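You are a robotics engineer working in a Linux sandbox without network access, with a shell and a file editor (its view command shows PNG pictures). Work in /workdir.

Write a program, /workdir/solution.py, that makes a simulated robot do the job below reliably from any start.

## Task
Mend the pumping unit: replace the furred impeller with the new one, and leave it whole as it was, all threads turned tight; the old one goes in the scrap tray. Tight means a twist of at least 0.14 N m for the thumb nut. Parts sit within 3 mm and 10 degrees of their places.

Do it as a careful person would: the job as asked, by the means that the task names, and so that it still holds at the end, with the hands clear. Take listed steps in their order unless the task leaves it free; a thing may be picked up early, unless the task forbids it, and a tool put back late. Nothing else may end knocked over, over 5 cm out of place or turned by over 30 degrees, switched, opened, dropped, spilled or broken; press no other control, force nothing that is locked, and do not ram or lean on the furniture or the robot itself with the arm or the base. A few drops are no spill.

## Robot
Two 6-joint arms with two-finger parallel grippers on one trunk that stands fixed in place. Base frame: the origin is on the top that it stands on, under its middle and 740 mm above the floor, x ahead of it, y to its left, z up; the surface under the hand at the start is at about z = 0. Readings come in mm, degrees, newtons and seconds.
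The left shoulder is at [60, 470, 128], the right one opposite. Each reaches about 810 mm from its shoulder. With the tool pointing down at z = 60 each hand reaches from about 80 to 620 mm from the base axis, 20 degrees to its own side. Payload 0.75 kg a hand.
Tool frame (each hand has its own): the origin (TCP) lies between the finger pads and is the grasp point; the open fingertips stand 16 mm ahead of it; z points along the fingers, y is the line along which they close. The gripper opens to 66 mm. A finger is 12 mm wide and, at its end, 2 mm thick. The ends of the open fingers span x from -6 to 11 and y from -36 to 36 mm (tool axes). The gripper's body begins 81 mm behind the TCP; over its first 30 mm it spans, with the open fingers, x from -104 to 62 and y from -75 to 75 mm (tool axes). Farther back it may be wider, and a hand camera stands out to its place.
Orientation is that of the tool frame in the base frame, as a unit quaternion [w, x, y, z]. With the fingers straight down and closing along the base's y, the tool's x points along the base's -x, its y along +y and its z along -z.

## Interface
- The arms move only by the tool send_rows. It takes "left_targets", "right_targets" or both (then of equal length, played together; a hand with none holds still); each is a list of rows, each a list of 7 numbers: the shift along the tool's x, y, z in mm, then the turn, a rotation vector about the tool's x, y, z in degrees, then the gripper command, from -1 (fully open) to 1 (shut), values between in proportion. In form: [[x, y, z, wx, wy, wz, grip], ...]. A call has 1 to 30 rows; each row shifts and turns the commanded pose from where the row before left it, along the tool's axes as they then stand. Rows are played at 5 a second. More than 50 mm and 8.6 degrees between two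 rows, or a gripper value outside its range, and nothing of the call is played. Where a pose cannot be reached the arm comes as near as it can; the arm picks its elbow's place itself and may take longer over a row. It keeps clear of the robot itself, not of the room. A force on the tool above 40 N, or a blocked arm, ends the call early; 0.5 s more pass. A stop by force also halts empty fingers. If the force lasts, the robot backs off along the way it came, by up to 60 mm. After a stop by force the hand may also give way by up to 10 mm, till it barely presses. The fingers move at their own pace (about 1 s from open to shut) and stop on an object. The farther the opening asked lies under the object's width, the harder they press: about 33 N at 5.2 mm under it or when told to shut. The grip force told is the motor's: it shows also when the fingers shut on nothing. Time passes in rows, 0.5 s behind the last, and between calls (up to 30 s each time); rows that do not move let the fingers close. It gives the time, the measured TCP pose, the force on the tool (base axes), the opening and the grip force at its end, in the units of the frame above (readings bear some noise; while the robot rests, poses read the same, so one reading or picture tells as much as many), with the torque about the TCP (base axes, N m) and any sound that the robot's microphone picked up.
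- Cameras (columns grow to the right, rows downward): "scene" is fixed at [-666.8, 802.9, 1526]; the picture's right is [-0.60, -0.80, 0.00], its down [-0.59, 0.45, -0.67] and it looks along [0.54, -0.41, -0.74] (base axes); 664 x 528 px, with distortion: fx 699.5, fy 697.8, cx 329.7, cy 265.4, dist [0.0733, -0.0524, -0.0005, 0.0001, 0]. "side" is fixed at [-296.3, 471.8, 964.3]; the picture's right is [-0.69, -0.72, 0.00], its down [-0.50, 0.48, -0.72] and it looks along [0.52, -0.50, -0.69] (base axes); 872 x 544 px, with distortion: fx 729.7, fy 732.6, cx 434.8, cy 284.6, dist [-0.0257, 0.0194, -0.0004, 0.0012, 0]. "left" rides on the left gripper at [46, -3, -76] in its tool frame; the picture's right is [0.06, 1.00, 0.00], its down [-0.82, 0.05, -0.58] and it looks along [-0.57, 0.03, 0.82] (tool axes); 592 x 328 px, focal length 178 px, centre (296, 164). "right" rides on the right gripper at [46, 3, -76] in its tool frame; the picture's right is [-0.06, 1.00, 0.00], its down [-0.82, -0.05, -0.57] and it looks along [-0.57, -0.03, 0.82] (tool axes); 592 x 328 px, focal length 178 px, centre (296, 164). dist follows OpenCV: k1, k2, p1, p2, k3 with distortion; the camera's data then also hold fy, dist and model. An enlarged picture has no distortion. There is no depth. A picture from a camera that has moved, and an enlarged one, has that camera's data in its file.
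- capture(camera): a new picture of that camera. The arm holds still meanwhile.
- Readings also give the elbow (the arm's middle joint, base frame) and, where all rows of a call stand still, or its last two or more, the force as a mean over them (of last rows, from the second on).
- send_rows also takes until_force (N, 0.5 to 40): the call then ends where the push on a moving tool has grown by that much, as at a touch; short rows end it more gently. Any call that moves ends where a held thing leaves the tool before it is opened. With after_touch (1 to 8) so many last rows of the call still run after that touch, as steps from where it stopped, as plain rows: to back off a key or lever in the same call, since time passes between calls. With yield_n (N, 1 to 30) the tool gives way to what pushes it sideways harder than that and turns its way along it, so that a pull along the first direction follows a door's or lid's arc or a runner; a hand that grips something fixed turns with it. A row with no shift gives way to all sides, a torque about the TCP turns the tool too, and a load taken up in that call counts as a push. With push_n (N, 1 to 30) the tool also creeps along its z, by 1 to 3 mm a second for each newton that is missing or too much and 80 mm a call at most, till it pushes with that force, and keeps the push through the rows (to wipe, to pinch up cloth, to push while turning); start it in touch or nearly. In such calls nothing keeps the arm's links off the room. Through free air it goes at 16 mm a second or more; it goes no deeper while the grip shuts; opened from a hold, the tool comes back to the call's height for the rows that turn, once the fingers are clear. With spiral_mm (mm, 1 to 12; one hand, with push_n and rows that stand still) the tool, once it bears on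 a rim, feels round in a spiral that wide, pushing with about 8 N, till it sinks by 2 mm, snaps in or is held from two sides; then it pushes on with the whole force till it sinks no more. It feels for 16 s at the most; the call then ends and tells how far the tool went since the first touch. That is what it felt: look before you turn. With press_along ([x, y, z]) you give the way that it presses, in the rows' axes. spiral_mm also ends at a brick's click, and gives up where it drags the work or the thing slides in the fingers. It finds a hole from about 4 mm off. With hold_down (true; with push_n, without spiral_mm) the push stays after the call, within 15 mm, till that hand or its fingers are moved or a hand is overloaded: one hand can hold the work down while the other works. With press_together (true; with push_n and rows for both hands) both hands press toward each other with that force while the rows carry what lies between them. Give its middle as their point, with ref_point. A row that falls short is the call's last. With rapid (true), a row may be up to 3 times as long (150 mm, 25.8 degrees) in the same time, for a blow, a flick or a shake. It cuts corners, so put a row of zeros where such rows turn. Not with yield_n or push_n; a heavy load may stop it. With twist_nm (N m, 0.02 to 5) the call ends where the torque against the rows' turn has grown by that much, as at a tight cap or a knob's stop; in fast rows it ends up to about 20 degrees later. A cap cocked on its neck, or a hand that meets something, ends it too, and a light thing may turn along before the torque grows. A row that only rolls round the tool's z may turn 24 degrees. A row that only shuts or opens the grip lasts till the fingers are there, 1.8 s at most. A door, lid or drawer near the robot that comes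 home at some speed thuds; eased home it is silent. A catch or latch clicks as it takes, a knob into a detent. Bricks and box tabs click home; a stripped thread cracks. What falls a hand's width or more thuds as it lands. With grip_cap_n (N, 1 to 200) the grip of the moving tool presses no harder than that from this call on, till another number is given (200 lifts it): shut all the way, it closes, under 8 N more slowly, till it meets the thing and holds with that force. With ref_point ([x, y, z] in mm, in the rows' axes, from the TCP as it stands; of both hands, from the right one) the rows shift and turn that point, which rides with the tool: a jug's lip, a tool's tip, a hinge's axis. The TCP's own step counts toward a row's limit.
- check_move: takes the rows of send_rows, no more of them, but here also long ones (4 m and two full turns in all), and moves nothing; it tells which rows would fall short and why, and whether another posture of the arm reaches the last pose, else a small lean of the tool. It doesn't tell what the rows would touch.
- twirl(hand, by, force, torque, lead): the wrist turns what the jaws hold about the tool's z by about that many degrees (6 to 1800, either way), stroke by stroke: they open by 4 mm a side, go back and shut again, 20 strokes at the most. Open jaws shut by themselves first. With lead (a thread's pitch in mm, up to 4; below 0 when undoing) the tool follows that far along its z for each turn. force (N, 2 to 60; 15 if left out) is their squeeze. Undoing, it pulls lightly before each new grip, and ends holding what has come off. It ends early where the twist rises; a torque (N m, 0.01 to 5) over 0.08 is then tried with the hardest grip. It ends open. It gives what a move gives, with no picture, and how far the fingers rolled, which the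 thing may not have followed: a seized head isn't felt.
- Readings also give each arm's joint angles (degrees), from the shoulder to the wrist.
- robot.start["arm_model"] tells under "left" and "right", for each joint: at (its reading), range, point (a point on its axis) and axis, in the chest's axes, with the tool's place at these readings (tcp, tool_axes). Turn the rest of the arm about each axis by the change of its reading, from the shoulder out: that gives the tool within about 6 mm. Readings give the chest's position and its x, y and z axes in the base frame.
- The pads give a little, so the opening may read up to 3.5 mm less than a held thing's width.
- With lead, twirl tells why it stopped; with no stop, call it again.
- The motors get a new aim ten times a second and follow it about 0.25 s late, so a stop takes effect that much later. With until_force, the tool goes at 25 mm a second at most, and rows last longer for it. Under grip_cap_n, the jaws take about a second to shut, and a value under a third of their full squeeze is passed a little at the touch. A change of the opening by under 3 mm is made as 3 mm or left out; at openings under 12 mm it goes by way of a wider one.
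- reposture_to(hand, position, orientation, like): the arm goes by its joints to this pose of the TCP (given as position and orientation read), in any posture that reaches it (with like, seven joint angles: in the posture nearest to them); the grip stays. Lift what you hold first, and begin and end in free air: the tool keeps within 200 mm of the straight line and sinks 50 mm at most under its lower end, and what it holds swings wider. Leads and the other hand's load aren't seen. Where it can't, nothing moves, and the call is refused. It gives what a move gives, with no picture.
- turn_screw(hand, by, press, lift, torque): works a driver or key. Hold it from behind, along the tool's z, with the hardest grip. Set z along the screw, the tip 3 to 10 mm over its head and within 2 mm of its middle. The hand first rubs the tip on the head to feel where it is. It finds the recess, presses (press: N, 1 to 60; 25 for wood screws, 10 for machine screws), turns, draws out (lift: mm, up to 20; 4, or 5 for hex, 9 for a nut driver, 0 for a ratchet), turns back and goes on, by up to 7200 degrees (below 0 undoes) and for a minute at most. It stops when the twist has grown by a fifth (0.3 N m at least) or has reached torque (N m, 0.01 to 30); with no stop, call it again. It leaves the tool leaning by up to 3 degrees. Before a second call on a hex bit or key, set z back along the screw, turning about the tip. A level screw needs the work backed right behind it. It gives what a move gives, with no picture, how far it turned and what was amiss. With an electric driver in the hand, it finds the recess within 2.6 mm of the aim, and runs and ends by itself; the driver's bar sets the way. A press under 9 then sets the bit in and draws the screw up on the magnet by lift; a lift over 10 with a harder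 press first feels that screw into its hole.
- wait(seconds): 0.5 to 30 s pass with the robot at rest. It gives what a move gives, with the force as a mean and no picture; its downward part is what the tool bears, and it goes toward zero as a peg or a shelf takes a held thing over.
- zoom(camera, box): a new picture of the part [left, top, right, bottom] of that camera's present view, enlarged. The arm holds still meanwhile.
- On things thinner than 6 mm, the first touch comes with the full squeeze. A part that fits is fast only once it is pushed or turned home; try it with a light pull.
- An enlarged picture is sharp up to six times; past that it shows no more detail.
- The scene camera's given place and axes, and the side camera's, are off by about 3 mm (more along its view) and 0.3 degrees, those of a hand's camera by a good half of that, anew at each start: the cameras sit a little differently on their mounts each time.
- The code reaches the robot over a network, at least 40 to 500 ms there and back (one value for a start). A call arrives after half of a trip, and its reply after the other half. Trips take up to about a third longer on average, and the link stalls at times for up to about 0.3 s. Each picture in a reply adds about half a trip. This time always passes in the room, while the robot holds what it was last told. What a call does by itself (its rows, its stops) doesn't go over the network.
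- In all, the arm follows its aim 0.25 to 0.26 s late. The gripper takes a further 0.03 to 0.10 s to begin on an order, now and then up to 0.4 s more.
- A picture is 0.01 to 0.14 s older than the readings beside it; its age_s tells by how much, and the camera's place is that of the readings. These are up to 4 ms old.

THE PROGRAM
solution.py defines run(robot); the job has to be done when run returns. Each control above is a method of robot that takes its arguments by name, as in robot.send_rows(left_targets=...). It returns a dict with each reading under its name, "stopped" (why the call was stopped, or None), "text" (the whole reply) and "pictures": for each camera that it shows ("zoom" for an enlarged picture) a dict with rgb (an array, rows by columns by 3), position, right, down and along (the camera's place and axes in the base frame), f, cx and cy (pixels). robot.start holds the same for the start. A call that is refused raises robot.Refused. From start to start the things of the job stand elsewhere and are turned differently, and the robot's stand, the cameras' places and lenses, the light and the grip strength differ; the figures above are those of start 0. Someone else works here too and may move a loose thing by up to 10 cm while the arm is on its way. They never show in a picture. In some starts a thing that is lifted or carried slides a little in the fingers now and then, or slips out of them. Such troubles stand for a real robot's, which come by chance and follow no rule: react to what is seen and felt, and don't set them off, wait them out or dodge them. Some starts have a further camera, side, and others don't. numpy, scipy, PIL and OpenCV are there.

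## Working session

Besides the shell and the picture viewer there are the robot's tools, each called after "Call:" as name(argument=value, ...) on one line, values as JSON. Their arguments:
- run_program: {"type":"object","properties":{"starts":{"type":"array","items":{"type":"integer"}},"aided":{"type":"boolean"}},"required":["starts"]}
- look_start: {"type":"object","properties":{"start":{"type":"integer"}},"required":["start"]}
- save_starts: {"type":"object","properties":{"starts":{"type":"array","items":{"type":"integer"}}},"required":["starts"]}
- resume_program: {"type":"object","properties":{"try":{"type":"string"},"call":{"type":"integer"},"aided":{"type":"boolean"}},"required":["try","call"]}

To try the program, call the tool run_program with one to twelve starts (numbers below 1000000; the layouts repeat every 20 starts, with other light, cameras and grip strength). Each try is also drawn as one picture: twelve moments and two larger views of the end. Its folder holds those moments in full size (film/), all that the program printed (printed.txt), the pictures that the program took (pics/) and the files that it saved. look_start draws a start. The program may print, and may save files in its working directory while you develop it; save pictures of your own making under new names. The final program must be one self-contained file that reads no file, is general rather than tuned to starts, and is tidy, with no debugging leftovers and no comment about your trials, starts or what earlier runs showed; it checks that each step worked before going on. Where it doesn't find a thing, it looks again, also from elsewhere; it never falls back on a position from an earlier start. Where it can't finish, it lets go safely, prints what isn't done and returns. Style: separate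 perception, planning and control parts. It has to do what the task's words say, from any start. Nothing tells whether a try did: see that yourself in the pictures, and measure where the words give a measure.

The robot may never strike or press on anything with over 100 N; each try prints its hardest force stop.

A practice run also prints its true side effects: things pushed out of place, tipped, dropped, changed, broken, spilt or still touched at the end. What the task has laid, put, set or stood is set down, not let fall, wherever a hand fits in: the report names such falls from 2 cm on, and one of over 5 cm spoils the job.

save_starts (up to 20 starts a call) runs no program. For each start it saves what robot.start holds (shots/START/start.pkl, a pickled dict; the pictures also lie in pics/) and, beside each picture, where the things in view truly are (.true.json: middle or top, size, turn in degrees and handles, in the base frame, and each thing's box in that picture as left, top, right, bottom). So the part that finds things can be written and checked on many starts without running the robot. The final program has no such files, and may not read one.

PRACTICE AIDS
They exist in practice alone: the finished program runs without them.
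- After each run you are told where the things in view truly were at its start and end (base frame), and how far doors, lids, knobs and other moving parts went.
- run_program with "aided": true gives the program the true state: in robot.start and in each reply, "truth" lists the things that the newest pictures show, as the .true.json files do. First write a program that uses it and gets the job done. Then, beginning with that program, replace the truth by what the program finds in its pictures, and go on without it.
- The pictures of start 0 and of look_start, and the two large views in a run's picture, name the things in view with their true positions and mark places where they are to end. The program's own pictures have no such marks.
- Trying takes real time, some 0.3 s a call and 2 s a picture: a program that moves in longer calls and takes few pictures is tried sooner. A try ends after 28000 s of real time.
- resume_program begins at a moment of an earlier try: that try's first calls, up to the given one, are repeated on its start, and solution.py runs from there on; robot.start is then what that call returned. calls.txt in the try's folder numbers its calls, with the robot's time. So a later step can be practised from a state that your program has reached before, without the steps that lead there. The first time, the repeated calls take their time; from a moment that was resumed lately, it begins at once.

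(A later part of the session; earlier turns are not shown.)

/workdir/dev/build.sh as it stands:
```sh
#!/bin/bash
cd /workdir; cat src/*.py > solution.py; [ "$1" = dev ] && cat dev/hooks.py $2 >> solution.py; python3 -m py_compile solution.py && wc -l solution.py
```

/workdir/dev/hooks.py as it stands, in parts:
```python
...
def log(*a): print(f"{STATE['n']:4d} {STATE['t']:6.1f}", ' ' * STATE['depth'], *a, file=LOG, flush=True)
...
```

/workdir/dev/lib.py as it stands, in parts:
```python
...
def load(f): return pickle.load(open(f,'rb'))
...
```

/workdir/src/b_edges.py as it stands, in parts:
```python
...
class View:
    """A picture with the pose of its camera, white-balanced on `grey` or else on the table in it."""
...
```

```bash
cd /workdir && sed -n 300,600p src/g_job.py; cat dev/hooks.py dev/x5.py dev/x4.py
```

```text
                arm.travel(shifted(tool, UP * 35))
                arm.move(shifted(tool, UP * 5), step=7)
                arm.move(shifted(tool, UP * -2), step=2, touching=True)
                arm.release()
                arm.set_opening(min(arm.span + 16, FULL_OPENING))
                arm.move(backed_off(arm.pose, PINCH_APPROACH), step=8)
                return
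        raise Trouble(f"there is no room to set the {part.name} down")

    def clear_hands(self):
        """Leaves both hands empty and high up."""
        for arm in self.arms:
            arm.estimate_aim()
            if arm.pose[2, 3] < TRAVEL_CLEARANCE + 20:
                arm.move(at_height(straightened(arm.pose), TRAVEL_CLEARANCE + 30), step=12)
            if arm.held and arm.held.lost:
                self.lay_down(arm)
            elif arm.held:
                self.park(arm, [arm])


# ----------------------------------------------------------------------------
# Control: the repair
# ----------------------------------------------------------------------------

WRIST_SWING = 160.0
STROKE_LEAD = 0.71  # mm that the nut travels in one stroke
TIGHT, WELL_TIGHT = 0.19, 0.27  # N m, beyond the wrist's own friction
SEARCH = [(0, 0, 0), (0, 0, 0), (1.2, 0, 3), (-1.2, 0, -3), (0, 1.2, -3), (0, -1.2, 3), (2.2, 0, 6), (-2.2, 0, -6)]
ATTEMPTS = 5


class Repair:
    """The steps of the job. Each can be tried again from wherever it left the parts."""

    def __init__(self, robot):
        things = make_things()
        self.strainer, self.cover, self.nut, self.old, self.new, self.tray = things
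        self.bench = Bench(robot, things)
        self.key_yaw = None  # of the shaft's square

    @property
    def arm(self):
        return self.bench.main

    def steps(self):
        return [
            ("look the table over", self.survey),
            ("take off the strainer", partial(self.remove, self.strainer)),
            ("take off the inlet cover", partial(self.remove, self.cover)),
            ("take off the thumb nut", partial(self.remove, self.nut)),
            ("put the furred impeller in the scrap tray", self.scrap),
            ("fit the new impeller", partial(self.refit, self.new)),
            ("screw the thumb nut tight", partial(self.refit, self.nut)),
            ("put on the inlet cover", partial(self.refit, self.cover)),
            ("put on the strainer", partial(self.refit, self.strainer)),
        ]

    def attempt(self, step):
        """Tries a step till it works; tells whether it did."""
        for number in range(ATTEMPTS):
            try:
                if number:
                    self.bench.clear_hands()
                step()
                return True
            except (Trouble, self.bench.robot.Refused) as trouble:
                print(f"Trouble: {trouble}.")
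        return False

    def withdraw(self):
        self.bench.clear_hands()
        for arm in self.bench.arms:
            self.bench.rest(arm)

    def survey(self):
        self.bench.survey()
        for part in (self.strainer, self.cover, self.nut, self.old):
            part.pose = self.on_pump(part.seat)
        self.bench.find(self.tray)
        self.bench.find(self.new)

    def on_pump(self, height, yaw=None):
        return upright(self.bench.pump[:3, 3] + UP * height, yaw_of(self.bench.pump) if yaw is None else yaw)

    def outward_yaw(self, like=None):
        """The tool's yaw over the pump with the wrist least rolled, up to quarter turns from `like`."""
        yaw = self.arm.model.outward_yaw(self.bench.pump[:3, 3])
        return yaw if like is None else yaw + wrap(like - yaw, 90)

    def inspect(self, part):
        """Looks for the part on the pump from just above; tells whether it is there."""
        bench, guess = self.bench, self.on_pump(part.seat, yaw_of(part.pose))
        if level_distance(self.arm.pose[:3, 3], guess[:3, 3]) > 10 or abs(self.arm.pose[2, 3] - part.seat - 70) > 40:
            bench.hover(bench.use(self.arm), part, part.grasp(self.outward_yaw(), pose=guess))
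        bench.sight_pump(part.bulk(guess))
        view = self.arm.look(part.bulk(guess), 14)
        fit = measure_on_pump(view, part, guess)
        if not fit.good or part.lost and part.streaked and not is_right_way_round(view, part, fit.pose):
            return False
        part.pose, part.lost = fit.pose, False
        return True

    def trace(self, part):
        """Finds a part that fell."""
        if part.lost and not (level_distance(part.place, self.bench.pump[:3, 3]) < 60 and self.inspect(part)):
            self.bench.recover(part)

    # Taking apart

    def remove(self, part):
        self.trace(part)
        if not part.lies_about:
            self.take_off(part)
            self.bench.park(self.arm, [self.arm])

    def take_off(self, part):
        bench, arm = self.bench, self.bench.use(self.arm)
        bench.hover(arm, part, part.grasp(self.outward_yaw()))
        self.inspect(part)
        if part is self.old:
            self.key_yaw = yaw_of(part.pose)
        part.pose = self.on_pump(part.seat if part.is_home else part.place[2], yaw_of(part.pose))
        if part is self.nut:
            self.unscrew()
        else:
            tool = part.grasp(self.outward_yaw(yaw_of(part.pose) + 45 if part.keyed else None))
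            bench.hover(arm, part, tool)
            bench.grip(arm, part, tool)
        gripped = arm.pose
        arm.move(shifted(gripped, UP * 8), step=2, touching=True)
        if arm.pose[2, 3] < gripped[2, 3] + 4:
            if not arm.strain(shifted(gripped, UP * max(4, part.entry - part.place[2])), 36, 2):
                bench.let_go(arm)
                raise Trouble(f"the {part.name} doesn't come off")
        arm.move(at_height(gripped, max(arm.pose[2, 3], gripped[2, 3] + part.mouth + 8 - part.place[2])), step=5)

    def regrip_nut(self, height, wrist, force=200):
        arm, nut = self.arm, self.nut
        if arm.held:
            arm.relax()
            arm.release()
            arm.set_opening(nut.gape)
        arm.roll(wrist - arm.joints[5])
        arm.estimate_aim()
        nut.pose = self.on_pump(height)
        self.bench.grip(arm, nut, nut.grasp(yaw_of(arm.pose)), force, tolerance=1.3)

    def unscrew(self):
        arm, nut = self.arm, self.nut
        start = nut.place[2]
        for stroke in range(14):
            height = min(start + stroke * STROKE_LEAD, nut.entry - 2)
            self.regrip_nut(height, WRIST_SWING)
            if stroke == 0:
                arm.roll(-30, step=4)
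            arm.roll(-WRIST_SWING - arm.joints[5], advance=-STROKE_LEAD)
            if height > nut.entry - 4.5:
                before = arm.pose
                arm.move(shifted(before, UP * 5), step=2, touching=True)
                if arm.pose[2, 3] > before[2, 3] + 2.8:
                    return
        self.bench.let_go(arm)
        raise Trouble("the thumb nut doesn't come off")

    def scrap(self):
        bench, old, tray = self.bench, self.old, self.tray

        def into_tray(arm, hold):
            return bench.table.best_release(arm.model, old, hold, tray.place + UP * tray.floor, tray)

        self.trace(old)
        if not old.lies_about:
            self.take_off(old)
            if into_tray(self.arm, self.arm.hold) is None:
                bench.park(self.arm, bench.arms)
        arm = self.arm
        if not arm.held:
            bench.find(old)
            if tray.holds(old):
                return
            arm = bench.pick_up_anyhow(old, sorted(bench.arms, key=lambda arm: level_distance(tray.place, arm.model.shoulder)))
        bench.find(tray, arm)
        pose = into_tray(arm, arm.hold)
        if pose is None or not bench.set_down(arm, pose):
            raise Trouble("the hand can't get into the scrap tray")
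        bench.find(tray, arm)
        bench.find(old, arm)
        if not tray.holds(old):
            raise Trouble("the furred impeller isn't in the scrap tray")

    # Putting together

    def refit(self, part):
        fell = part.lost
        self.trace(part)
        if part.lies_about or not fell:
            self.remove(part)
            self.bench.fetch(part)
            self.enter(part)
        if part is self.nut:
            self.screw_on()
        else:
            self.press_home(part)

    def home_yaw(self, part):
        """How the held part is to be turned on the pump."""
        in_hand = yaw_of(self.arm.held_pose) - yaw_of(self.arm.pose)
        if part.keyed:
            return self.outward_yaw(self.key_yaw - in_hand) + in_hand
        return self.outward_yaw() + WRIST_SWING + in_hand if part is self.nut else yaw_of(self.bench.pump)

    def enter(self, part):
        """Lowers the held part into line with the shaft."""
        arm = self.arm
        for x, y, turn in SEARCH:
            arm.travel(self.on_pump(part.mouth + 8, self.home_yaw(part)) @ inverse(arm.hold))
            self.bench.measure_hold(arm)
            self.bench.sight_pump(part.bulk(arm.held_pose))
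            tool = shifted(self.on_pump(0, self.home_yaw(part) + turn), [x, y, 0]) @ inverse(arm.hold)
            arm.move(shifted(tool, UP * (part.mouth + 4)), step=6)
            arm.come_down(shifted(tool, UP * (part.mouth + 1.5)), 0.7)
            arm.move(shifted(tool, UP * (part.entry - 6)), step=2, touching=True)
            if arm.held_pose[2, 3] < part.entry or arm.strain(shifted(tool, UP * part.entry), 15, 2):
                return
            arm.move(shifted(tool, UP * (part.mouth + 8)), step=4)
        raise Trouble(f"the {part.name} doesn't go on")

    def press_home(self, part):
        bench, arm = self.bench, self.arm
        for _ in range(3):
            if not arm.held:
                bench.grip(arm, part, part.grasp(yaw_of(arm.pose)))
            tool = at_height(arm.pose, arm.pose[2, 3] + part.seat - arm.held_pose[2, 3])
            arm.move(shifted(tool, UP * -2), step=3, touching=True)
            arm.strain(shifted(tool, UP * (-4 if part.keyed else -10)), 32, 3)
            bench.let_go(arm)
            if not self.inspect(part):
                part.lost = True
                break
            if part.is_home:
                return
        raise Trouble(f"the {part.name} doesn't go home")

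    def screw_on(self):
        arm, nut = self.arm, self.nut
        start, idle = nut.entry - 2.3 if arm.held else nut.place[2], []
        for stroke in range(14):
            if stroke or not arm.held:
                self.regrip_nut(max(start - stroke * STROKE_LEAD, nut.seat), -WRIST_SWING, force=22)
            if not arm.roll(WRIST_SWING - arm.joints[5], step=8, advance=STROKE_LEAD, twist_nm=0.1):
                idle.append(arm.twist)
                continue
            self.bench.let_go(arm)
            if self.inspect(nut) and nut.is_home and self.tighten(np.median(idle or [0.05])):
                return
        if arm.held:
            self.bench.let_go(arm)
        raise Trouble("the thumb nut doesn't get tight")

    def tighten(self, idle):
        """Turns the nut in small steps till it is well tight or the fingers slip; tells whether it is tight."""
        arm = self.arm
        self.regrip_nut(self.nut.seat, -60)
        start, last, most = arm.pose, 0.0, 0.0
        while most < WELL_TIGHT and arm.joints[5] < 40 and level_distance(arm.pose[:3, 3], start[:3, 3]) < 1.5:
            arm.roll(2.5)
            twist = arm.twist - idle
            last, most = twist, max(most, (last + twist) / 2)
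        self.bench.let_go(arm)
        return most > TIGHT


def run(robot):
    repair = Repair(robot)
    steps = repair.steps()
    while steps and repair.attempt(steps[0][1]):
        steps.pop(0)
    repair.attempt(repair.withdraw)
    print("Not done: " + "; ".join(name for name, _ in steps) + "." if steps else "The pump is mended.")


# ---- development hooks (not part of the final program) ----
import pickle, time, traceback, sys, os
np.set_printoptions(precision=1, suppress=True, linewidth=170)
LOG = open('log.txt', 'w'); REC = []; STATE = dict(n=0, t=0, truth={}, depth=0, fits=[])
def log(*a): print(f"{STATE['n']:4d} {STATE['t']:6.1f}", ' ' * STATE['depth'], *a, file=LOG, flush=True)
class Spy:
    def __init__(s, robot): s.r = robot; s.start = robot.start; s.Refused = robot.Refused; s.keep('start', {}, robot.start)
    def keep(s, name, k, r):
        r2 = dict(r); r2['pictures'] = {c: {**p, 'rgb': cv2.imencode('.png', p['rgb'])[1]} for c, p in r['pictures'].items()}
        REC.append((name, k, r2)); STATE['t'] = r.get('t', STATE['t'])
        if r['pictures']: STATE['truth'] = {t['name']: t for t in r.get('truth', [])}; STATE['pic'] = STATE['n']
    def __getattr__(s, name):
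        def call(**k):
            r = getattr(s.r, name)(**k); STATE['n'] += 1; s.keep(name, k, r)
            extra = [l for l in r['text'].split('\n') if not l.startswith(('right_', 'left_', 'chest', 't:', 'stops so far', 'left joints', 'right joints'))] if name == 'send_rows' else []
            if extra: log('!!', ' | '.join(extra)[:300])
            return r
        return call
def brief(x):
    if isinstance(x, np.ndarray) and x.shape == (4, 4): return f"<{x[0,3]:.1f} {x[1,3]:.1f} {x[2,3]:.1f} y{yaw_of(x):.1f} t{tilt_of(x):.1f}>"
    if isinstance(x, Fit): return f"{brief(x.pose)} {x.share:.2f}/{x.count}"
    if isinstance(x, Thing): return x.name
    if isinstance(x, Arm): return x.side
    if isinstance(x, (float, np.floating)): return f'{x:.2f}'
    if isinstance(x, np.ndarray) and x.ndim > 1: return '.'
    if isinstance(x, (int, str, bool, type(None), np.ndarray, np.bool_)): return str(x)
    return '.'
def trace(cls, names, after=None):
    for name in names:
        if not hasattr(cls, name): continue
        def wrapper(self, *a, _f=getattr(cls, name), _n=name, **k):
            if not after: log(_n, *map(brief, a)); STATE['depth'] += 1
            try: r = _f(self, *a, **k)
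            except Exception as e:
                log(_n, 'raised', repr(e)); raise
            finally:
                if not after: STATE['depth'] -= 1
            if after: log(_n, after(self, a, r))
            return r
        setattr(cls, name, wrapper)
def armstate(arm, a, r):
    e = f"err {-difference(arm.model.within_reach(a[0]), arm.pose)}" if a and isinstance(a[0], np.ndarray) and a[0].shape == (4, 4) else ' '.join(map(brief, a))
    return f"{arm.side[0]} {e} at {brief(arm.pose)} F{arm.force} tw {arm.twist:.2f} o {arm.opening:.1f} q6 {arm.joints[5]:.0f} {'' if r is None else r}"
trace(Arm, ['move', 'settle', 'shut', 'relax', 'roll', 'strain', 'set_opening'], armstate)
trace(Table, ['likely_falls'], lambda s, a, r: ' '.join(map(str, r)))
trace(Table, ['best_pinch'], lambda s, a, r: r and f'{brief(r[0])} w{r[1]} slant {angle_between(-r[0][:3,2], a[1].pose[:3,2]):.0f}')
trace(Table, ['best_righting'], lambda s, a, r: r is not None and f'{brief(r)} part {brief(r @ a[2])}')
trace(Bench, [n for n, f in vars(Bench).items() if callable(f) and n not in ('__init__', 'use', 'arm_for', 'rest')])
trace(Repair, [n for n, f in vars(Repair).items() if callable(f) and n not in ('__init__', 'on_pump', 'outward_yaw', 'home_yaw', 'steps', 'attempt', 'trace')])
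def true_of(name):
    t = STATE['truth'].get(name)
    return '' if t is None or 'centre' not in t else f"TRUE {t['centre'][:2]} z{t['foot_top_z'][0]} y{t['yaw']} t{t['tilt']}"
def spy_fit(name):
    f = globals()[name]
    def wrapper(view, *a, **k):
        STATE['in'] = STATE.get('in', 0) + 1
        try: r = f(view, *a, **k)
        finally: STATE['in'] -= 1
        if not STATE['in']:
            thing = a[0] if a and isinstance(a[0], Thing) else None
            if name == 'measure': log('* pump top off by', transform(r.pose, UP * 170) - transform(a[1], UP * 170), brief(r)[-20:])
            else: log('*', name, *map(brief, a[:2]), '->', brief(r), true_of(thing.name if thing else 'strainer'))
            STATE['fits'].append(dict(fn=name, n=STATE.get('pic'), cam=view.pose.copy(), f=view.focal, grey=view.grey, thing=thing and thing.name, args=[x for x in a if isinstance(x, (np.ndarray, list, float))],
                pose=getattr(r, 'pose', r), share=getattr(r, 'share', 1), truth=STATE['truth'], blocked=np.packbits(view.blocked), fingers=STATE.get('fingers')))
        return r
    globals()[name] = wrapper
for _n in [n for n in list(globals()) if n.startswith('measure') and n != 'measure_mount'] + ['find_pump']: spy_fit(_n)
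_look = Arm.look
def look(self, *a, **k):
    STATE['fingers'] = (self.pose, self.opening); return _look(self, *a, **k)
Arm.look = look
SNAPS = {}
def snapshot(rep, label):
    b = rep.bench
    if b.table is None: return
    arms = {a.side: {**{k: copy.deepcopy(v) for k, v in vars(a).items() if isinstance(v, (np.ndarray, float, int))}, 'model': dict(vars(a.model)), 'held': a.held and a.held.name} for a in b.arms}
    SNAPS[STATE['n']] = dict(label=label, arms=arms, things={t.name: (copy.deepcopy(t.pose), t.lost) for t in b.things}, key_yaw=rep.key_yaw, main=b.main.side, table=(b.table.pump.copy(), np.packbits(b.table.bare)), leaflet=b.table.leaflet)
for _n in ('trace', 'remove', 'scrap', 'refit', 'enter', 'press_home', 'screw_on', 'tighten', 'unscrew'):
    def _w(self, *a, _f=getattr(Repair, _n), _n=_n):
        snapshot(self, ' '.join([_n, *map(brief, a)])); return _f(self, *a)
    setattr(Repair, _n, _w)
def restore(robot, run, n):
    d = pickle.load(open(f'/workdir/runs/{run}/rec.pkl', 'rb')); start = d['rec'][0][2]; s = d['snaps'][n]
    robot.start = {**start, 'pictures': {c: {**p, 'rgb': cv2.imdecode(p['rgb'], 1)} for c, p in start['pictures'].items()}}
    REC[:] = [d['rec'][0]] + [None] * n; STATE['n'] = n
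    rep = Repair(robot); b = rep.bench; named = {t.name: t for t in b.things}
    for name, (pose, lost) in s['things'].items(): named[name].pose, named[name].lost = pose, lost
    for a in b.arms:
        v = dict(s['arms'][a.side]); a.model = copy.copy(a.nominal); vars(a.model).update(v.pop('model')); a.held = named.get(v.pop('held')); vars(a).update(v)
    b.main, b.helper = sorted(b.arms, key=lambda a: a.side != s['main']); rep.key_yaw = s['key_yaw']
    b.table = Table(s['table'][0], b.things); b.table.bare = np.unpackbits(s['table'][1])[:b.table.bare.size].reshape(b.table.bare.shape).astype(bool); b.table.leaflet = s.get('leaflet'); b.table.learn([])
    log('resumed at', s['label']); return rep
def go_on(rep, first):
    steps = rep.steps()[first:]
    while steps and rep.attempt(steps[0][1]): steps.pop(0)
    rep.attempt(rep.withdraw); print('left:', [n for n, _ in steps])
_run = run
def run(robot):
    t0 = time.time()
    try: _run(Spy(robot))
    except Exception: log(traceback.format_exc()); print(traceback.format_exc()[-600:])
    finally:
        pickle.dump(dict(rec=REC, fits=STATE['fits'], snaps=SNAPS), open('rec.pkl', 'wb'))
        print('calls', STATE['n'], 'sim', STATE['t'], 'real', round(time.time() - t0), 'cpu', round(time.process_time()))
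# practice only: lets each part fall on the pump and recovers it
def peek(bench, point, label):
    cam = 'side' if 'side' in bench.robot.start['pictures'] else 'scene'
    v = View(bench.robot.start['pictures'][cam]); bench.robot.zoom(camera=cam, box=v.box_around(point[None], 75)); log('PEEK', label)
_open = Arm.set_opening
def set_opening(self, opening):
    if sys._getframe(1).f_code.co_name == 'lay_down':
        peek(STATE['rep'].bench, self.pose[:3, 3], 'before'); _open(self, opening); peek(STATE['rep'].bench, self.pose[:3, 3], 'after')
    else: _open(self, opening)
Arm.set_opening = set_opening
def tumble(rep, part, rng):
    b, arm = rep.bench, rep.arm
    def carry():
        rep.trace(part)
        b.fetch(part) if part.lies_about else rep.take_off(part)
        off = heading(rng.uniform(0, 360)) * rng.uniform(8, 25 + part.radius)
        arm.travel(shifted(rep.on_pump(rng.uniform(195, 230), rep.outward_yaw() + yaw_of(arm.held_pose) - yaw_of(arm.pose)), off) @ inverse(arm.hold))
        log('DROPPED', part.name, off); arm.release(); part.lost = True; arm.set_opening(part.gape); arm.shut()
    ok = rep.attempt(carry) and rep.attempt(lambda: rep.trace(part))
    b.fixed_views(); log('RESULT', part.name, ok, true_of(part.name)); print('RESULT', part.name, ok); return ok
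ATTEMPTS = 3
PLAN = {'strainer': 2, 'inlet cover': 2, 'thumb nut': 1, 'furred impeller': 2, 'new impeller': 1}
def _run(robot):
    rng = np.random.default_rng(int(robot.start['pictures']['scene']['rgb'].astype(int).sum()))
    rep = STATE['rep'] = Repair(robot); rep.survey()
    for part in (rep.strainer, rep.cover, rep.nut, rep.old, rep.new):
        if all(tumble(rep, part, rng) for _ in range(PLAN[part.name])): rep.attempt(lambda: rep.remove(part))
        else: rep.attempt(rep.bench.clear_hands)
        if STATE['t'] > 2300: break
# practice only: opens the fingers now and then while a part is carried, to exercise the recovery
DROP = dict(left=3, rate=0.008, rng=None, only=None)
_send = Arm.send
def send(self, rows, **options):
    free = sys._getframe(2).f_code.co_name == 'move' and not sys._getframe(2).f_locals['touching']
    if free and self.held and not self.held.lost and DROP['left'] and len(rows) > 5 and (DROP['only'] is None or self.held.name in DROP['only']):
        k = int(DROP['rng'].exponential(1 / DROP['rate']))
        if k < len(rows) - 4:
            DROP['left'] -= 1
            if k: _send(self, rows[:k])
            wide = 1 - 2 * min(66, self.span + 8) / 66; z = [0.0] * 6
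            self.robot.send_rows(**{f"{self.side}_targets": [[*map(float, np.array(rows[k]) / 2), wide], [*z, wide], [*z, wide], [*z, wide]]})
            self.read(self.robot.send_rows(**{f"{self.side}_targets": [[*z, 1.0]] * 6}))
            log('DROPPED', self.held.name, brief(self.held_pose), 'opening', self.opening)
            self.aim = self.joints
            _send(self, [np.zeros(6)])
            raise Trouble('dev: it did not fall')
    return _send(self, rows, **options)
Arm.send = send
_run0 = _run
def _run(robot):
    DROP['rng'] = np.random.default_rng(int(robot.start['pictures']['scene']['rgb'].astype(int).sum()) + 1)
    _run0(robot)
```

```bash
cd /workdir && dev/build.sh && cp -r src dev/src_043
```

```text
2054 solution.py
```

Call:
run_program(starts=[100,101,102,103])

```text
start 100: the program ran to its end; ended at 911 s after 429 calls; force stops 1, the hardest at 40 N; side effects: none; picture: runs/043_start100/film.png
truly, at the start (base frame, mm): new impeller middle [332.0, -177.0, 11.0], turned -7.0 degrees; inlet cover middle [250.0, 0.0, 166.0], turned -90.0 degrees; strainer middle [250.0, 0.0, 168.0], turned -90.0 degrees; scrap top [282.0, -312.0, 4.0], turned -79.0 degrees; leaflet middle [431.0, 332.0, 133.0], turned -85.0 degrees; scrap tray middle [282.0, -312.0, 13.0], turned -79.0 degrees
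truly, at the end (base frame, mm): new impeller middle [250.0, 0.0, 153.0], turned 0.0 degrees; inlet cover middle [250.0, 0.0, 166.0], turned -96.0 degrees; strainer middle [250.0, 0.0, 168.0], turned -90.0 degrees; furred impeller middle [283.0, -310.0, 15.0], turned -105.0 degrees; scrap top [283.0, -312.0, 4.0], turned -79.0 degrees; leaflet middle [431.0, 332.0, 133.0], turned -85.0 degrees; scrap tray middle [283.0, -312.0, 13.0], turned -79.0 degrees
The pump is mended.

start 101: the program ran to its end; ended at 826 s after 420 calls; force stops 0; side effects: none; picture: runs/043_start101/film.png
truly, at the start (base frame, mm): new impeller middle [271.0, 243.0, 11.0], turned -50.0 degrees; inlet cover middle [250.0, 100.0, 166.0], turned -90.0 degrees; strainer middle [250.0, 100.0, 168.0], turned -90.0 degrees; scrap top [175.0, -111.0, 4.0], turned -44.0 degrees; leaflet middle [495.0, 480.0, 133.0], turned -75.0 degrees
truly, at the end (base frame, mm): new impeller middle [250.0, 100.0, 153.0], turned -179.0 degrees; thumb nut middle [250.0, 100.0, 170.0], turned -1.0 degrees; inlet cover middle [250.0, 100.0, 166.0], turned -91.0 degrees; strainer middle [250.0, 100.0, 168.0], turned -90.0 degrees; furred impeller middle [171.0, -113.0, 15.0], turned -60.0 degrees; scrap top [175.0, -111.0, 4.0], turned -44.0 degrees; leaflet middle [495.0, 480.0, 133.0], turned -75.0 degrees
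Trouble: the furred impeller isn't where it was.
Trouble: the thumb nut slipped out of the fingers.
The pump is mended.

start 102: the program ran to its end; ended at 915 s after 444 calls; force stops 0; side effects: none; picture: runs/043_start102/film.png
truly, at the start (base frame, mm): new impeller middle [94.0, -108.0, 11.0], turned -62.0 degrees; inlet cover middle [200.0, 50.0, 166.0], turned -90.0 degrees; strainer middle [200.0, 50.0, 168.0], turned -90.0 degrees; scrap top [264.0, -276.0, 4.0], turned -60.0 degrees; leaflet middle [516.0, 339.0, 133.0], turned -97.0 degrees; scrap tray middle [264.0, -276.0, 13.0], turned -60.0 degrees
truly, at the end (base frame, mm): new impeller middle [200.0, 50.0, 153.0], turned -91.0 degrees; thumb nut middle [200.0, 50.0, 170.0], turned -16.0 degrees; inlet cover middle [200.0, 50.0, 166.0], turned -90.0 degrees; strainer middle [200.0, 50.0, 168.0], turned -90.0 degrees; furred impeller middle [263.0, -271.0, 15.0], turned -89.0 degrees; scrap top [264.0, -276.0, 4.0], turned -60.0 degrees; scrap tray middle [264.0, -276.0, 13.0], turned -60.0 degrees; leaflet middle [516.0, 339.0, 133.0], turned -97.0 degrees
The pump is mended.

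start 103: the program ran to its end; ended at 848 s after 391 calls; force stops 0; side effects: none; picture: runs/043_start103/film.png
truly, at the start (base frame, mm): new impeller middle [136.0, -87.0, 11.0], turned 81.0 degrees; inlet cover middle [200.0, 100.0, 166.0], turned -90.0 degrees; strainer middle [200.0, 100.0, 168.0], turned -90.0 degrees; scrap top [318.0, -160.0, 4.0], turned -65.0 degrees; leaflet middle [446.0, 476.0, 133.0], turned -101.0 degrees; scrap tray middle [318.0, -160.0, 13.0], turned -65.0 degrees
truly, at the end (base frame, mm): new impeller middle [200.0, 100.0, 153.0], turned 178.0 degrees; inlet cover middle [200.0, 100.0, 166.0], turned -90.0 degrees; strainer middle [200.0, 100.0, 168.0], turned -90.0 degrees; furred impeller middle [315.0, -159.0, 15.0], turned 0.0 degrees; scrap top [318.0, -160.0, 4.0], turned -65.0 degrees; leaflet middle [446.0, 476.0, 133.0], turned -101.0 degrees
Trouble: the strainer isn't where it was.
The pump is mended.
```

```bash
cd /workdir && cat dev/mkset.py dev/t32.py dev/t35.py dev/ed.py dev/x3.py dev/rec.py; ls dev/*.pkl *.pkl 2>/dev/null
```

```text
import sys; sys.path.insert(0,'dev')
from t29 import *
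S=[]
for run in sys.argv[2:]:
    d=load(f'{run}/rec.pkl')
    for f in d['fits']:
        if f['fn']=='measure_fallen' and d['rec'][f['n']][0]=='zoom' and (f['share']>.6 or f['thing'] in f['truth']):
            t=f['truth'].get(f['thing']); name,k,r=d['rec'][f['n']]
            m=max(i for i in range(f['n']) if d['rec'][i] and d['rec'][i][0]=='capture' and d['rec'][i][1]['camera']==k['camera'])
            p=d['rec'][m][2]['pictures'][k['camera']]; V=View({**p,'rgb':cv2.imdecode(p['rgb'],1)}); f['grey']=V.grey; f['level']=np.percentile(V.layers[:150,:,0],60)
            S.append(dict(run=run[5:],fit={k:v for k,v in f.items() if k!='truth'},true=t,rec=(name,k,{'pictures':r['pictures']})))
pickle.dump(S,open(sys.argv[1],'wb')); print(len(S)); print(S[0]['true'])
import sys; sys.path.insert(0,'dev')
from t29 import *
def view_of(s): return recview({'rec':{s['fit']['n']:s['rec']}},s['fit'])
def outline_share(v,th,pose): return fit_model(v,th.body_outline,pose,[.01]*6,[1.2*th.rough]).share
if __name__=='__main__':
  S=load(sys.argv[1]); seen=set(); ims=[]
  for s in S:
    f=s['fit']; th=things[f['thing']]; t=s['true']; mid=f['args'][0]; real=level_distance(mid,np.array(t['centre']))<25+th.radius/2
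    key=(s['run'],f['thing'],t['tilt'],real,round(np.linalg.norm(f['cam'][:3,3]-mid)/70))
    if key in seen and not (th.name=='strainer' and t['tilt']==90): continue
    seen.add(key); v=view_of(s); t0=time.process_time(); fit=measure_fallen(v,th,mid)
    print(s['run'][4:],f['n'],th.name[:7],'real' if real else 'FALSE','d%.0f'%np.linalg.norm(v.eye-mid),'tilt %.0f (%d)'%(tilt_of(fit.pose),t['tilt']),'off %.0f'%level_distance(th.middle(fit.pose),np.array(t['centre'])),'%.2f/%d'%(fit.share,fit.count),'outl %.2f'%outline_share(v,th,fit.pose),'%.0fs'%(time.process_time()-t0),flush=True)
    if th.name=='strainer': ims.append(show(v,th,fit,f"{f['n']} {fit.share:.2f}"))
  sheet(ims[:18],6)
import sys; sys.path.insert(0,'dev')
from t32 import *
R={}
for s in load('dev/set2.pkl'):
    f=s['fit']; t=s['true']; th=things[f['thing']]; pose=f['pose']
    if t is None or f['share']<.55: continue
    real=level_distance(th.middle(pose),np.array(t['centre']))<22; v=view_of(s)
    e=edges_in(v,th.body_outline,pose); c=UP*th.height/2; pts=transform(pose,c+.75*(e.points-c))
    sh=np.nanmedian(v.shades(pts[None])[0],0); sh[0]-=np.log(f['level']+10)
    ct=match_edges(v,pose,e,1.2*th.rough)[2]
    R.setdefault((th.name,real),[]).append([*sh,np.nanmedian(ct),f['share']])
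for k in sorted(R):
    a=np.array(R[k]); print(k,len(a)); print(np.nanpercentile(a,[0,10,50,90,100],axis=0).T)
def sub(f,a,b,n=1):
    p='/workdir/'+(f if '/' in f else 'src/'+f); s=open(p).read(); assert s.count(a)>=1,(f,a); assert n==0 or s.count(a)==n,(f,a,s.count(a)); open(p,'w').write(s.replace(a,b))
def between(f,start,end,new):
    p='/workdir/src/'+f; s=open(p).read(); a=s.index(start); b=s.index(end,a) if end else len(s); open(p,'w').write(s[:a]+new+s[b:])
def _run(robot):
    p = robot.start['left_position']
    run, n = ('039_start62', 131) if p[0] > 206 else ('039_start71', 129)
    rep = restore(robot, run, n)
    for a in rep.bench.arms: a.span = 0.0
    go_on(rep, 3)
import re,sys,glob
for f in sorted(glob.glob(f'runs/{sys.argv[1]}/log.txt'),key=lambda s:int(re.search(r'start(\d+)',s)[1])):
    print('==',f[5:-8]); out=[]; last=None
    for l in open(f):
        w=l.split()
        if len(w)<3: continue
        if 'DROPPED' in l:
            if out: print(' '.join(out))
            out=[w[0],w[3][:5]+':']
        m=re.search(r'measure_fallen.*-> <(\S+) (\S+) (\S+) y\S+ t(\S+)> (\S+) *(?:TRUE \[(\S+), (\S+)\] z(\S+) y\S+ t(\S+))?',l)
        if m: last=(w[0],m)
        if ' turn_up ' in l and 'raised' not in l and last:
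            n,m=last; s=f"[{n} z{float(m[3]):.0f} t{float(m[4]):.0f} {m[5]}"+(f" T {float(m[6]):.0f},{float(m[7]):.0f} z{float(m[8]):.0f} t{m[9]}]" if m[6] else ']')
            out.append(s)
        if 'best_pinch <' in l: m=re.search(r't(\S+)> (w\S+) slant (\S+)',l); out.append(f'{m[2]} L{180-float(m[1]):.0f} s{m[3]}')
        if 'best_righting <' in l: out.append('->'+re.search(r't(\d+)\S*>$',l.strip())[1])
        m=re.search(r' (recover|take_off|fetch) raised Trouble\(.(.*).\)',l)
        if m: out.append('!'+m[2].split(' ',1)[1].replace('inlet cover','').replace('thumb nut','').replace('furred impeller','').replace('strainer','').replace('new impeller','').strip()[:14])
        if 'RESULT' in l: out.append('= '+l.split('RESULT')[1].strip().split(' ',1)[1].replace('cover ','').replace('nut ','').replace('impeller ',''))
    print(' '.join(out))
dev/seen.pkl
dev/set1.pkl
dev/set2.pkl
```

```bash
cd /workdir && cat dev/t29.py | head -40; python3 dev/t35.py
```

```text
import sys; sys.path.insert(0,'dev')
from lib import *
things={t.name:t for t in make_things()}; ims=[]; rng=np.random.default_rng(0)
def show(v,th,fit,text):
    im=overlay(v,fit.pose,th.body_edges,text=''); c=transform(fit.pose,UP*th.height/2); r=int(1.5*max(th.radius,th.height*.7)*v.focal[0]/np.linalg.norm(c-v.eye)); x,y=np.clip(v.project(c),0,v.size).astype(int)
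    im=cv2.resize(np.pad(im,((r,r),(r,r),(0,0)))[y:y+2*r,x:x+2*r],(310,310)); cv2.putText(im,text,(3,14),0,.5,(0,0,0),3); cv2.putText(im,text,(3,14),0,.5,(0,255,255),1); return im
def tilt180(p): return np.degrees(np.arccos(np.clip(p[2,2],-1,1)))
for t in things.values(): t.pose=np.eye(4)
if __name__=='__main__':
  for run,n,off in (('039_start62',135,(-7,19,157)),('039_start71',130,(-20,0,162)),('039_start71',131,(-20,0,162))):
    d=load(f'runs/{run}/rec.pkl'); f=[f for f in d['fits'] if f['n']==n][0]; v=recview(d,f); v.blocked[:]=0; block_fingers(v,f['fingers'][1],f['fingers'][0]); P=list(d['snaps'].values())[0]['table'][0]
    th=things['thumb nut']; t=time.process_time(); fit=measure_fallen(v,th,P[:3,3]+off); print(run,transform(fit.pose,UP*6.5)-P[:3,3],tilt180(fit.pose),fit.share,fit.count,time.process_time()-t); ims.append(show(v,th,fit,f'{fit.share:.2f}'))
  for run in ('039_start60','039_start66','039_start72'):
    d=load(f'runs/{run}/rec.pkl')
    for name in list(things)[:5]:
      for fn in ('measure_on_table','measure_part'):
        fs=[f for f in d['fits'] if f['fn']==fn and f['thing']==name and f['share']>.6]
        if not fs: continue
        f=fs[-1]; v=recview(d,f); th=things[name]; c=transform(f['pose'],UP*th.height/2); fit=measure_fallen(v,th,c+rng.normal(size=3)*th.radius/8)
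        print(run[9:],name[:8],fn[8:],transform(fit.pose,UP*th.height/2)-c,'tilt %.0f %.2f/%d'%(tilt180(fit.pose),fit.share,fit.count))
        if len(ims)<18: ims.append(show(v,th,fit,f'{tilt180(fit.pose):.0f} {fit.share:.2f}'))
  sheet(ims,6)
('furred impeller', np.False_) 2
[[-0.95 -0.94 -0.93 -0.92 -0.92]
 [ 0.5   0.5   0.5   0.5   0.5 ]
 [-0.01 -0.01 -0.01 -0.01 -0.01]
 [ 0.47  0.47  0.48  0.49  0.49]
 [ 0.04  0.05  0.06  0.07  0.07]
 [ 0.56  0.58  0.66  0.74  0.76]]
('furred impeller', np.True_) 29
[[-1.1  -0.79 -0.53 -0.39 -0.3 ]
 [-0.02  0.35  0.53  0.56  0.57]
 [-0.02 -0.02 -0.01 -0.01  0.  ]
 [ 0.01  0.37  0.5   0.53  0.56]
 [ 0.07  0.08  0.28  0.35  0.37]
 [ 0.64  0.69  0.82  0.95  0.98]]
('inlet cover', np.False_) 139
[[-1.32 -0.89 -0.73 -0.5  -0.36]
 [-0.26 -0.08  0.27  0.62  1.09]
 [-0.46 -0.14 -0.01  0.04  0.52]
 [-0.13  0.01  0.22  0.53  0.82]
 [ 0.02  0.03  0.06  0.53  0.75]
 [ 0.55  0.57  0.66  0.78  0.85]]
('inlet cover', np.True_) 34
[[-1.37 -0.98 -0.78 -0.6  -0.48]
 [-0.09 -0.08 -0.07 -0.02  0.03]
 [-0.02 -0.02 -0.02 -0.01  0.  ]
 [-0.13 -0.12 -0.1  -0.05  0.04]
 [ 0.02  0.05  0.2   0.37  0.53]
 [ 0.56  0.63  0.7   0.89  0.95]]
('new impeller', np.False_) 4
[[-0.78 -0.7  -0.49 -0.48 -0.48]
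 [-0.13 -0.13  0.15  0.53  0.58]
 [-0.02 -0.02 -0.01 -0.01 -0.01]
 [-0.15 -0.15  0.13  0.51  0.56]
 [ 0.06  0.08  0.18  0.27  0.28]
 [ 0.64  0.64  0.67  0.72  0.73]]
('new impeller', np.True_) 9
[[ 0.06  0.09  0.23  0.35  0.41]
 [-0.02 -0.02  0.03  0.03  0.03]
 [-0.    0.    0.    0.01  0.01]
 [-0.01 -0.    0.04  0.04  0.04]
 [ 0.38  0.39  0.44  0.54  0.6 ]
 [ 0.94  0.95  0.96  0.98  0.99]]
('strainer', np.True_) 95
[[-1.5  -1.25 -0.89 -0.33 -0.24]
 [-0.37 -0.28 -0.23 -0.19 -0.17]
 [ 0.27  0.42  0.5   0.55  0.58]
 [ 0.37  0.63  0.77  0.84  0.89]
 [ 0.14  0.23  0.3   0.34  0.36]
 [ 0.55  0.77  0.92  0.99  1.  ]]
('thumb nut', np.False_) 107
[[-1.59 -1.09 -0.73 -0.35  0.04]
 [-0.19 -0.1   0.51  0.57  0.69]
 [-0.02 -0.02 -0.01  0.37  0.44]
 [ 0.34  0.44  0.51  0.65  0.79]
 [ 0.01  0.02  0.05  0.15  0.21]
 [ 0.55  0.56  0.61  0.71  0.94]]
('thumb nut', np.True_) 55
[[-0.93 -0.73 -0.51 -0.4   0.04]
 [ 0.48  0.65  0.81  0.84  0.86]
 [-0.01  0.1   0.13  0.14  0.14]
 [ 0.47  0.89  1.06  1.1   1.12]
 [ 0.03  0.19  0.24  0.29  0.31]
 [ 0.64  0.81  0.92  0.98  1.  ]]
```

```bash
cd /workdir && cat dev/lib.py; ls runs | cut -c1-3 | sort | uniq -c | tail -8 | tr '\n' ' '; cat > dev/t37.py <<'E'
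import sys,glob; sys.path.insert(0,'dev')
from lib import *
for run in sorted(glob.glob('runs/039_*'))+sorted(glob.glob('runs/041_*')):
    d=load(run+'/rec.pkl'); out=''
    for cam in ('left','right'):
        g=lambda p:np.log(View({**p,'rgb':cv2.imdecode(p['rgb'],1)}).grey)
        g0=g(d['rec'][0][2]['pictures'][cam])
        full=np.array([g(r[2]['pictures'][cam]) for r in d['rec'] if r and r[0]=='capture' and r[1]['camera']==cam])
        zoom=np.array([g(r[2]['pictures']['zoom']) for r in d['rec'] if r and r[0]=='zoom' and r[1]['camera']==cam]+[g0])
        out+=f" {cam[0]} full {np.abs(full-g0).max():.3f} med {np.abs(np.median(full,0)-g0).max():.3f} zoom {np.abs(zoom-g0).max():.3f}"
    print(run[5:],out)
E
python3 dev/t37.py
```

```text
import sys,pickle,glob,json,time
sys.path.insert(0,'/workdir/dev')
for _f in sorted(glob.glob('/workdir/src/*.py')): exec(compile(open(_f).read(),_f,'exec'))
from PIL import Image
np.set_printoptions(precision=2,suppress=True,linewidth=170)
def load(f): return pickle.load(open(f,'rb'))
campose=camera_pose
def toolpose(r,h): return make_pose(r[h+'_position'],Rotation.from_quat(np.roll(r[h+'_orientation'],-1)).as_matrix())
def sheet(ims,cols,width=1900,out='/workdir/pics/m.png'):
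    ims=list(ims); h=max(i.shape[0] for i in ims); w=max(i.shape[1] for i in ims)
    ims=[np.pad(i,((0,h-i.shape[0]),(0,w-i.shape[1]),(0,0))) for i in ims]
    while len(ims)%cols: ims.append(np.zeros_like(ims[0]))
    W=np.vstack([np.hstack(ims[i:i+cols]) for i in range(0,len(ims),cols)])
    im=Image.fromarray(W)
    if W.shape[1]>width: im=im.resize((width,int(W.shape[0]*width/W.shape[1])),Image.LANCZOS)
    im.save(out)
def overlay(view,pose,model,reach=1.,scale=1,gain=None,match=True,text=''):
    im=view.raw.astype(np.float32); g=gain or 170/np.percentile(im,80)
    im=np.clip(im*g,0,255).astype(np.uint8); im[view.blocked>0]=(im[view.blocked>0]*.6+[0,0,60]).astype(np.uint8)
    im=cv2.resize(im,None,fx=scale,fy=scale,interpolation=cv2.INTER_CUBIC)
    if model is not None:
        e=model(transform(inverse(pose),view.eye)) if callable(model) else model; px=view.project(transform(pose,e.points))
        pl,n,c=match_edges(view,pose,e,reach)
        f=lambda p:tuple(int(x) for x in np.clip(((p+.5)*scale-.5)*16,-1e6,1e6))
        tol=np.maximum(1.2,.3*view.focal[0]/np.linalg.norm(transform(pose,e.points)-view.eye,axis=1))
        for p,q,cc,t in zip(px,pl,c,tol):
            if not np.isfinite(cc): continue
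            ok=cc>.03
            cv2.circle(im,f(p),20,(255,255,0) if ok and np.linalg.norm(p-q)<t else (255,0,255),-1,cv2.LINE_AA,4)
    if text: cv2.putText(im,text,(4,16),0,.5,(0,0,0),3); cv2.putText(im,text,(4,16),0,.5,(0,255,255),1)
    return im
def mount(h):
    s=1 if h=='left' else -1
    return make_pose([46.5,-2.75*s,-75.45],Rotation.from_matrix([[0.06*s,-0.8168,-0.5738],[0.9982,0.0491*s,0.0343*s],[0,-0.5748,0.8183]]).as_matrix())
def block_fingers(v,op,tool):
    for s in (1,-1): v.block(transform(tool,finger_bulk(op,s)),.015)
def fit_mount(pic,h,op):
    v=View(pic,mount(h))
    f=fit_model(v,partial(finger_edges,op),np.eye(4),[3,3,3,.01,.01,.01],[8,5,3,1.5,1])
    return inverse(f.pose)@mount(h)
def truth0(n):
    T={}
    for f in glob.glob(f'/workdir/shots/{n%20}/**/*.true.json',recursive=True):
        for t in json.load(open(f))['things']: T[t['name']]=t
    return T
def bundle(items,model,G,free,reach=2.,iters=3,slack=(30,30,30,10,10,10),pivot=0,prior=3.):
    """items: list of [view,pose,model]; refines G[free] and the poses in place"""
    for it in range(iters):
        H=np.eye(len(free))/prior**2; g=np.zeros(len(free)); keep=[]; tot=[]
        for item in items:
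            v,pose=item[:2]; mdl=item[2] if len(item)>2 else model
            sl=item[3] if len(item)>3 else slack
            eye=transform(inverse(pose),v.eye); e=mdl(eye,G)
            pl,n,c=match_edges(v,pose,e,reach); ok=np.nan_to_num(c)>.04
            if ok.sum()<10: keep.append(None); continue
            res=lambda P,pts:np.sum((v.project(transform(P,pts))-pl)*n,1)[ok]
            r=res(pose,e.points); w=1/(1+(r/(.35*reach+.4))**2)**2; tot+=list(r)
            at=lambda x,pose=pose:nudged(pose,x,pivot)
            Jp=np.array([res(at(s),e.points)-r for s in np.eye(6)*1e-3]).T/1e-3
            Jg=[]
            for k in free:
                e2=mdl(eye,{**G,k:G[k]+1e-6})
                Jg.append((res(pose,e2.points)-r)/1e-6 if len(e2)==len(e) else 0*r)
            Jg=np.array(Jg).T.reshape(len(r),len(free))
            A=Jp.T@(Jp*w[:,None])+np.diag(np.array(sl,float)**-2); B=Jp.T@(Jg*w[:,None]); a=Jp.T@(w*r)
            Ai=np.linalg.inv(A)
            H+=Jg.T@(Jg*w[:,None])-B.T@Ai@B; g+=Jg.T@(w*r)-B.T@Ai@a; keep.append((Ai,B,a,at))
        dG=-np.linalg.solve(H,g) if free else np.zeros(0)
        for k,x in zip(free,dG): G[k]+=x
        for item,kp in zip(items,keep):
            if kp: Ai,B,a,at=kp; item[1]=at(-Ai@(a+B@dG))
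    sd=np.sqrt(np.diag(np.linalg.inv(H)))*.5 if free else []
    print('med|r| %.2f n %d'%(np.median(np.abs(tot)),len(tot)),' '.join(f'{k}={G[k]:.2f}±{s:.2f}' for k,s in zip(free,sd)))
def recview(d,fit):
    name,k,r=d['rec'][fit['n']]; p=list(r['pictures'].values())[0] if len(r['pictures'])==1 else None
    v=View({**p,'rgb':cv2.imdecode(p['rgb'],1)},fit['cam'],fit.get('grey')); v.blocked=np.unpackbits(fit['blocked'])[:v.blocked.size].reshape(v.blocked.shape); return v
def rectify(v,pose,z,half=30,ppm=10):
    g=(np.arange(2*half*ppm)+.5)/ppm-half; P=np.stack([*np.meshgrid(g,-g),np.full((len(g),len(g)),z)],-1)
    px=v.project(transform(pose,P)).astype(np.float32); im=cv2.remap(v.raw,px,None,cv2.INTER_CUBIC); im=np.clip(im*(200/np.percentile(im,95)),0,255).astype(np.uint8)
    for t in range(-half,half,5):
        for s in range(-half,half,5): cv2.circle(im,((t+half)*ppm,(s+half)*ppm),2 if t and s else 3,(0,255,255),-1)
    return im
      1 036       1 037       8 038      12 039       1 040       6 041      10 042       4 043 039_start60  l full 0.076 med 0.073 zoom 0.000 r full 0.052 med 0.051 zoom 0.067
039_start62  l full 0.025 med 0.018 zoom 0.044 r full 0.056 med 0.054 zoom 0.069
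039_start63  l full 0.015 med 0.010 zoom 0.031 r full 0.031 med 0.025 zoom 0.040
039_start66  l full 0.006 med 0.002 zoom 0.056 r full 0.008 med 0.004 zoom 0.021
039_start67  l full 0.013 med 0.008 zoom 0.045 r full 0.019 med 0.012 zoom 0.027
039_start68  l full 0.075 med 0.074 zoom 0.000 r full 0.068 med 0.064 zoom 0.089
039_start69  l full 0.007 med 0.003 zoom 0.052 r full 0.030 med 0.007 zoom 0.020
039_start70  l full 0.009 med 0.003 zoom 0.027 r full 0.008 med 0.004 zoom 0.025
039_start71  l full 0.030 med 0.021 zoom 0.365 r full 0.070 med 0.064 zoom 0.084
039_start72  l full 0.067 med 0.066 zoom 0.000 r full 0.057 med 0.054 zoom 0.080
039_start75  l full 0.020 med 0.006 zoom 0.051 r full 0.019 med 0.016 zoom 0.032
039_start76  l full 0.022 med 0.013 zoom 0.044 r full 0.011 med 0.009 zoom 0.034
041_start17  l full 0.022 med 0.014 zoom 0.060 r full 0.026 med 0.023 zoom 0.048
041_start19  l full 0.007 med 0.005 zoom 0.058 r full 0.040 med 0.023 zoom 0.036
041_start23  l full 0.033 med 0.020 zoom 0.050 r full 0.038 med 0.036 zoom 0.065
041_start24  l full 0.041 med 0.036 zoom 0.063 r full 0.074 med 0.068 zoom 0.084
041_start27  l full 0.030 med 0.021 zoom 0.084 r full 0.067 med 0.001 zoom 0.018
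041_start29  l full 0.010 med 0.005 zoom 0.064 r full 0.051 med 0.003 zoom 0.025
```

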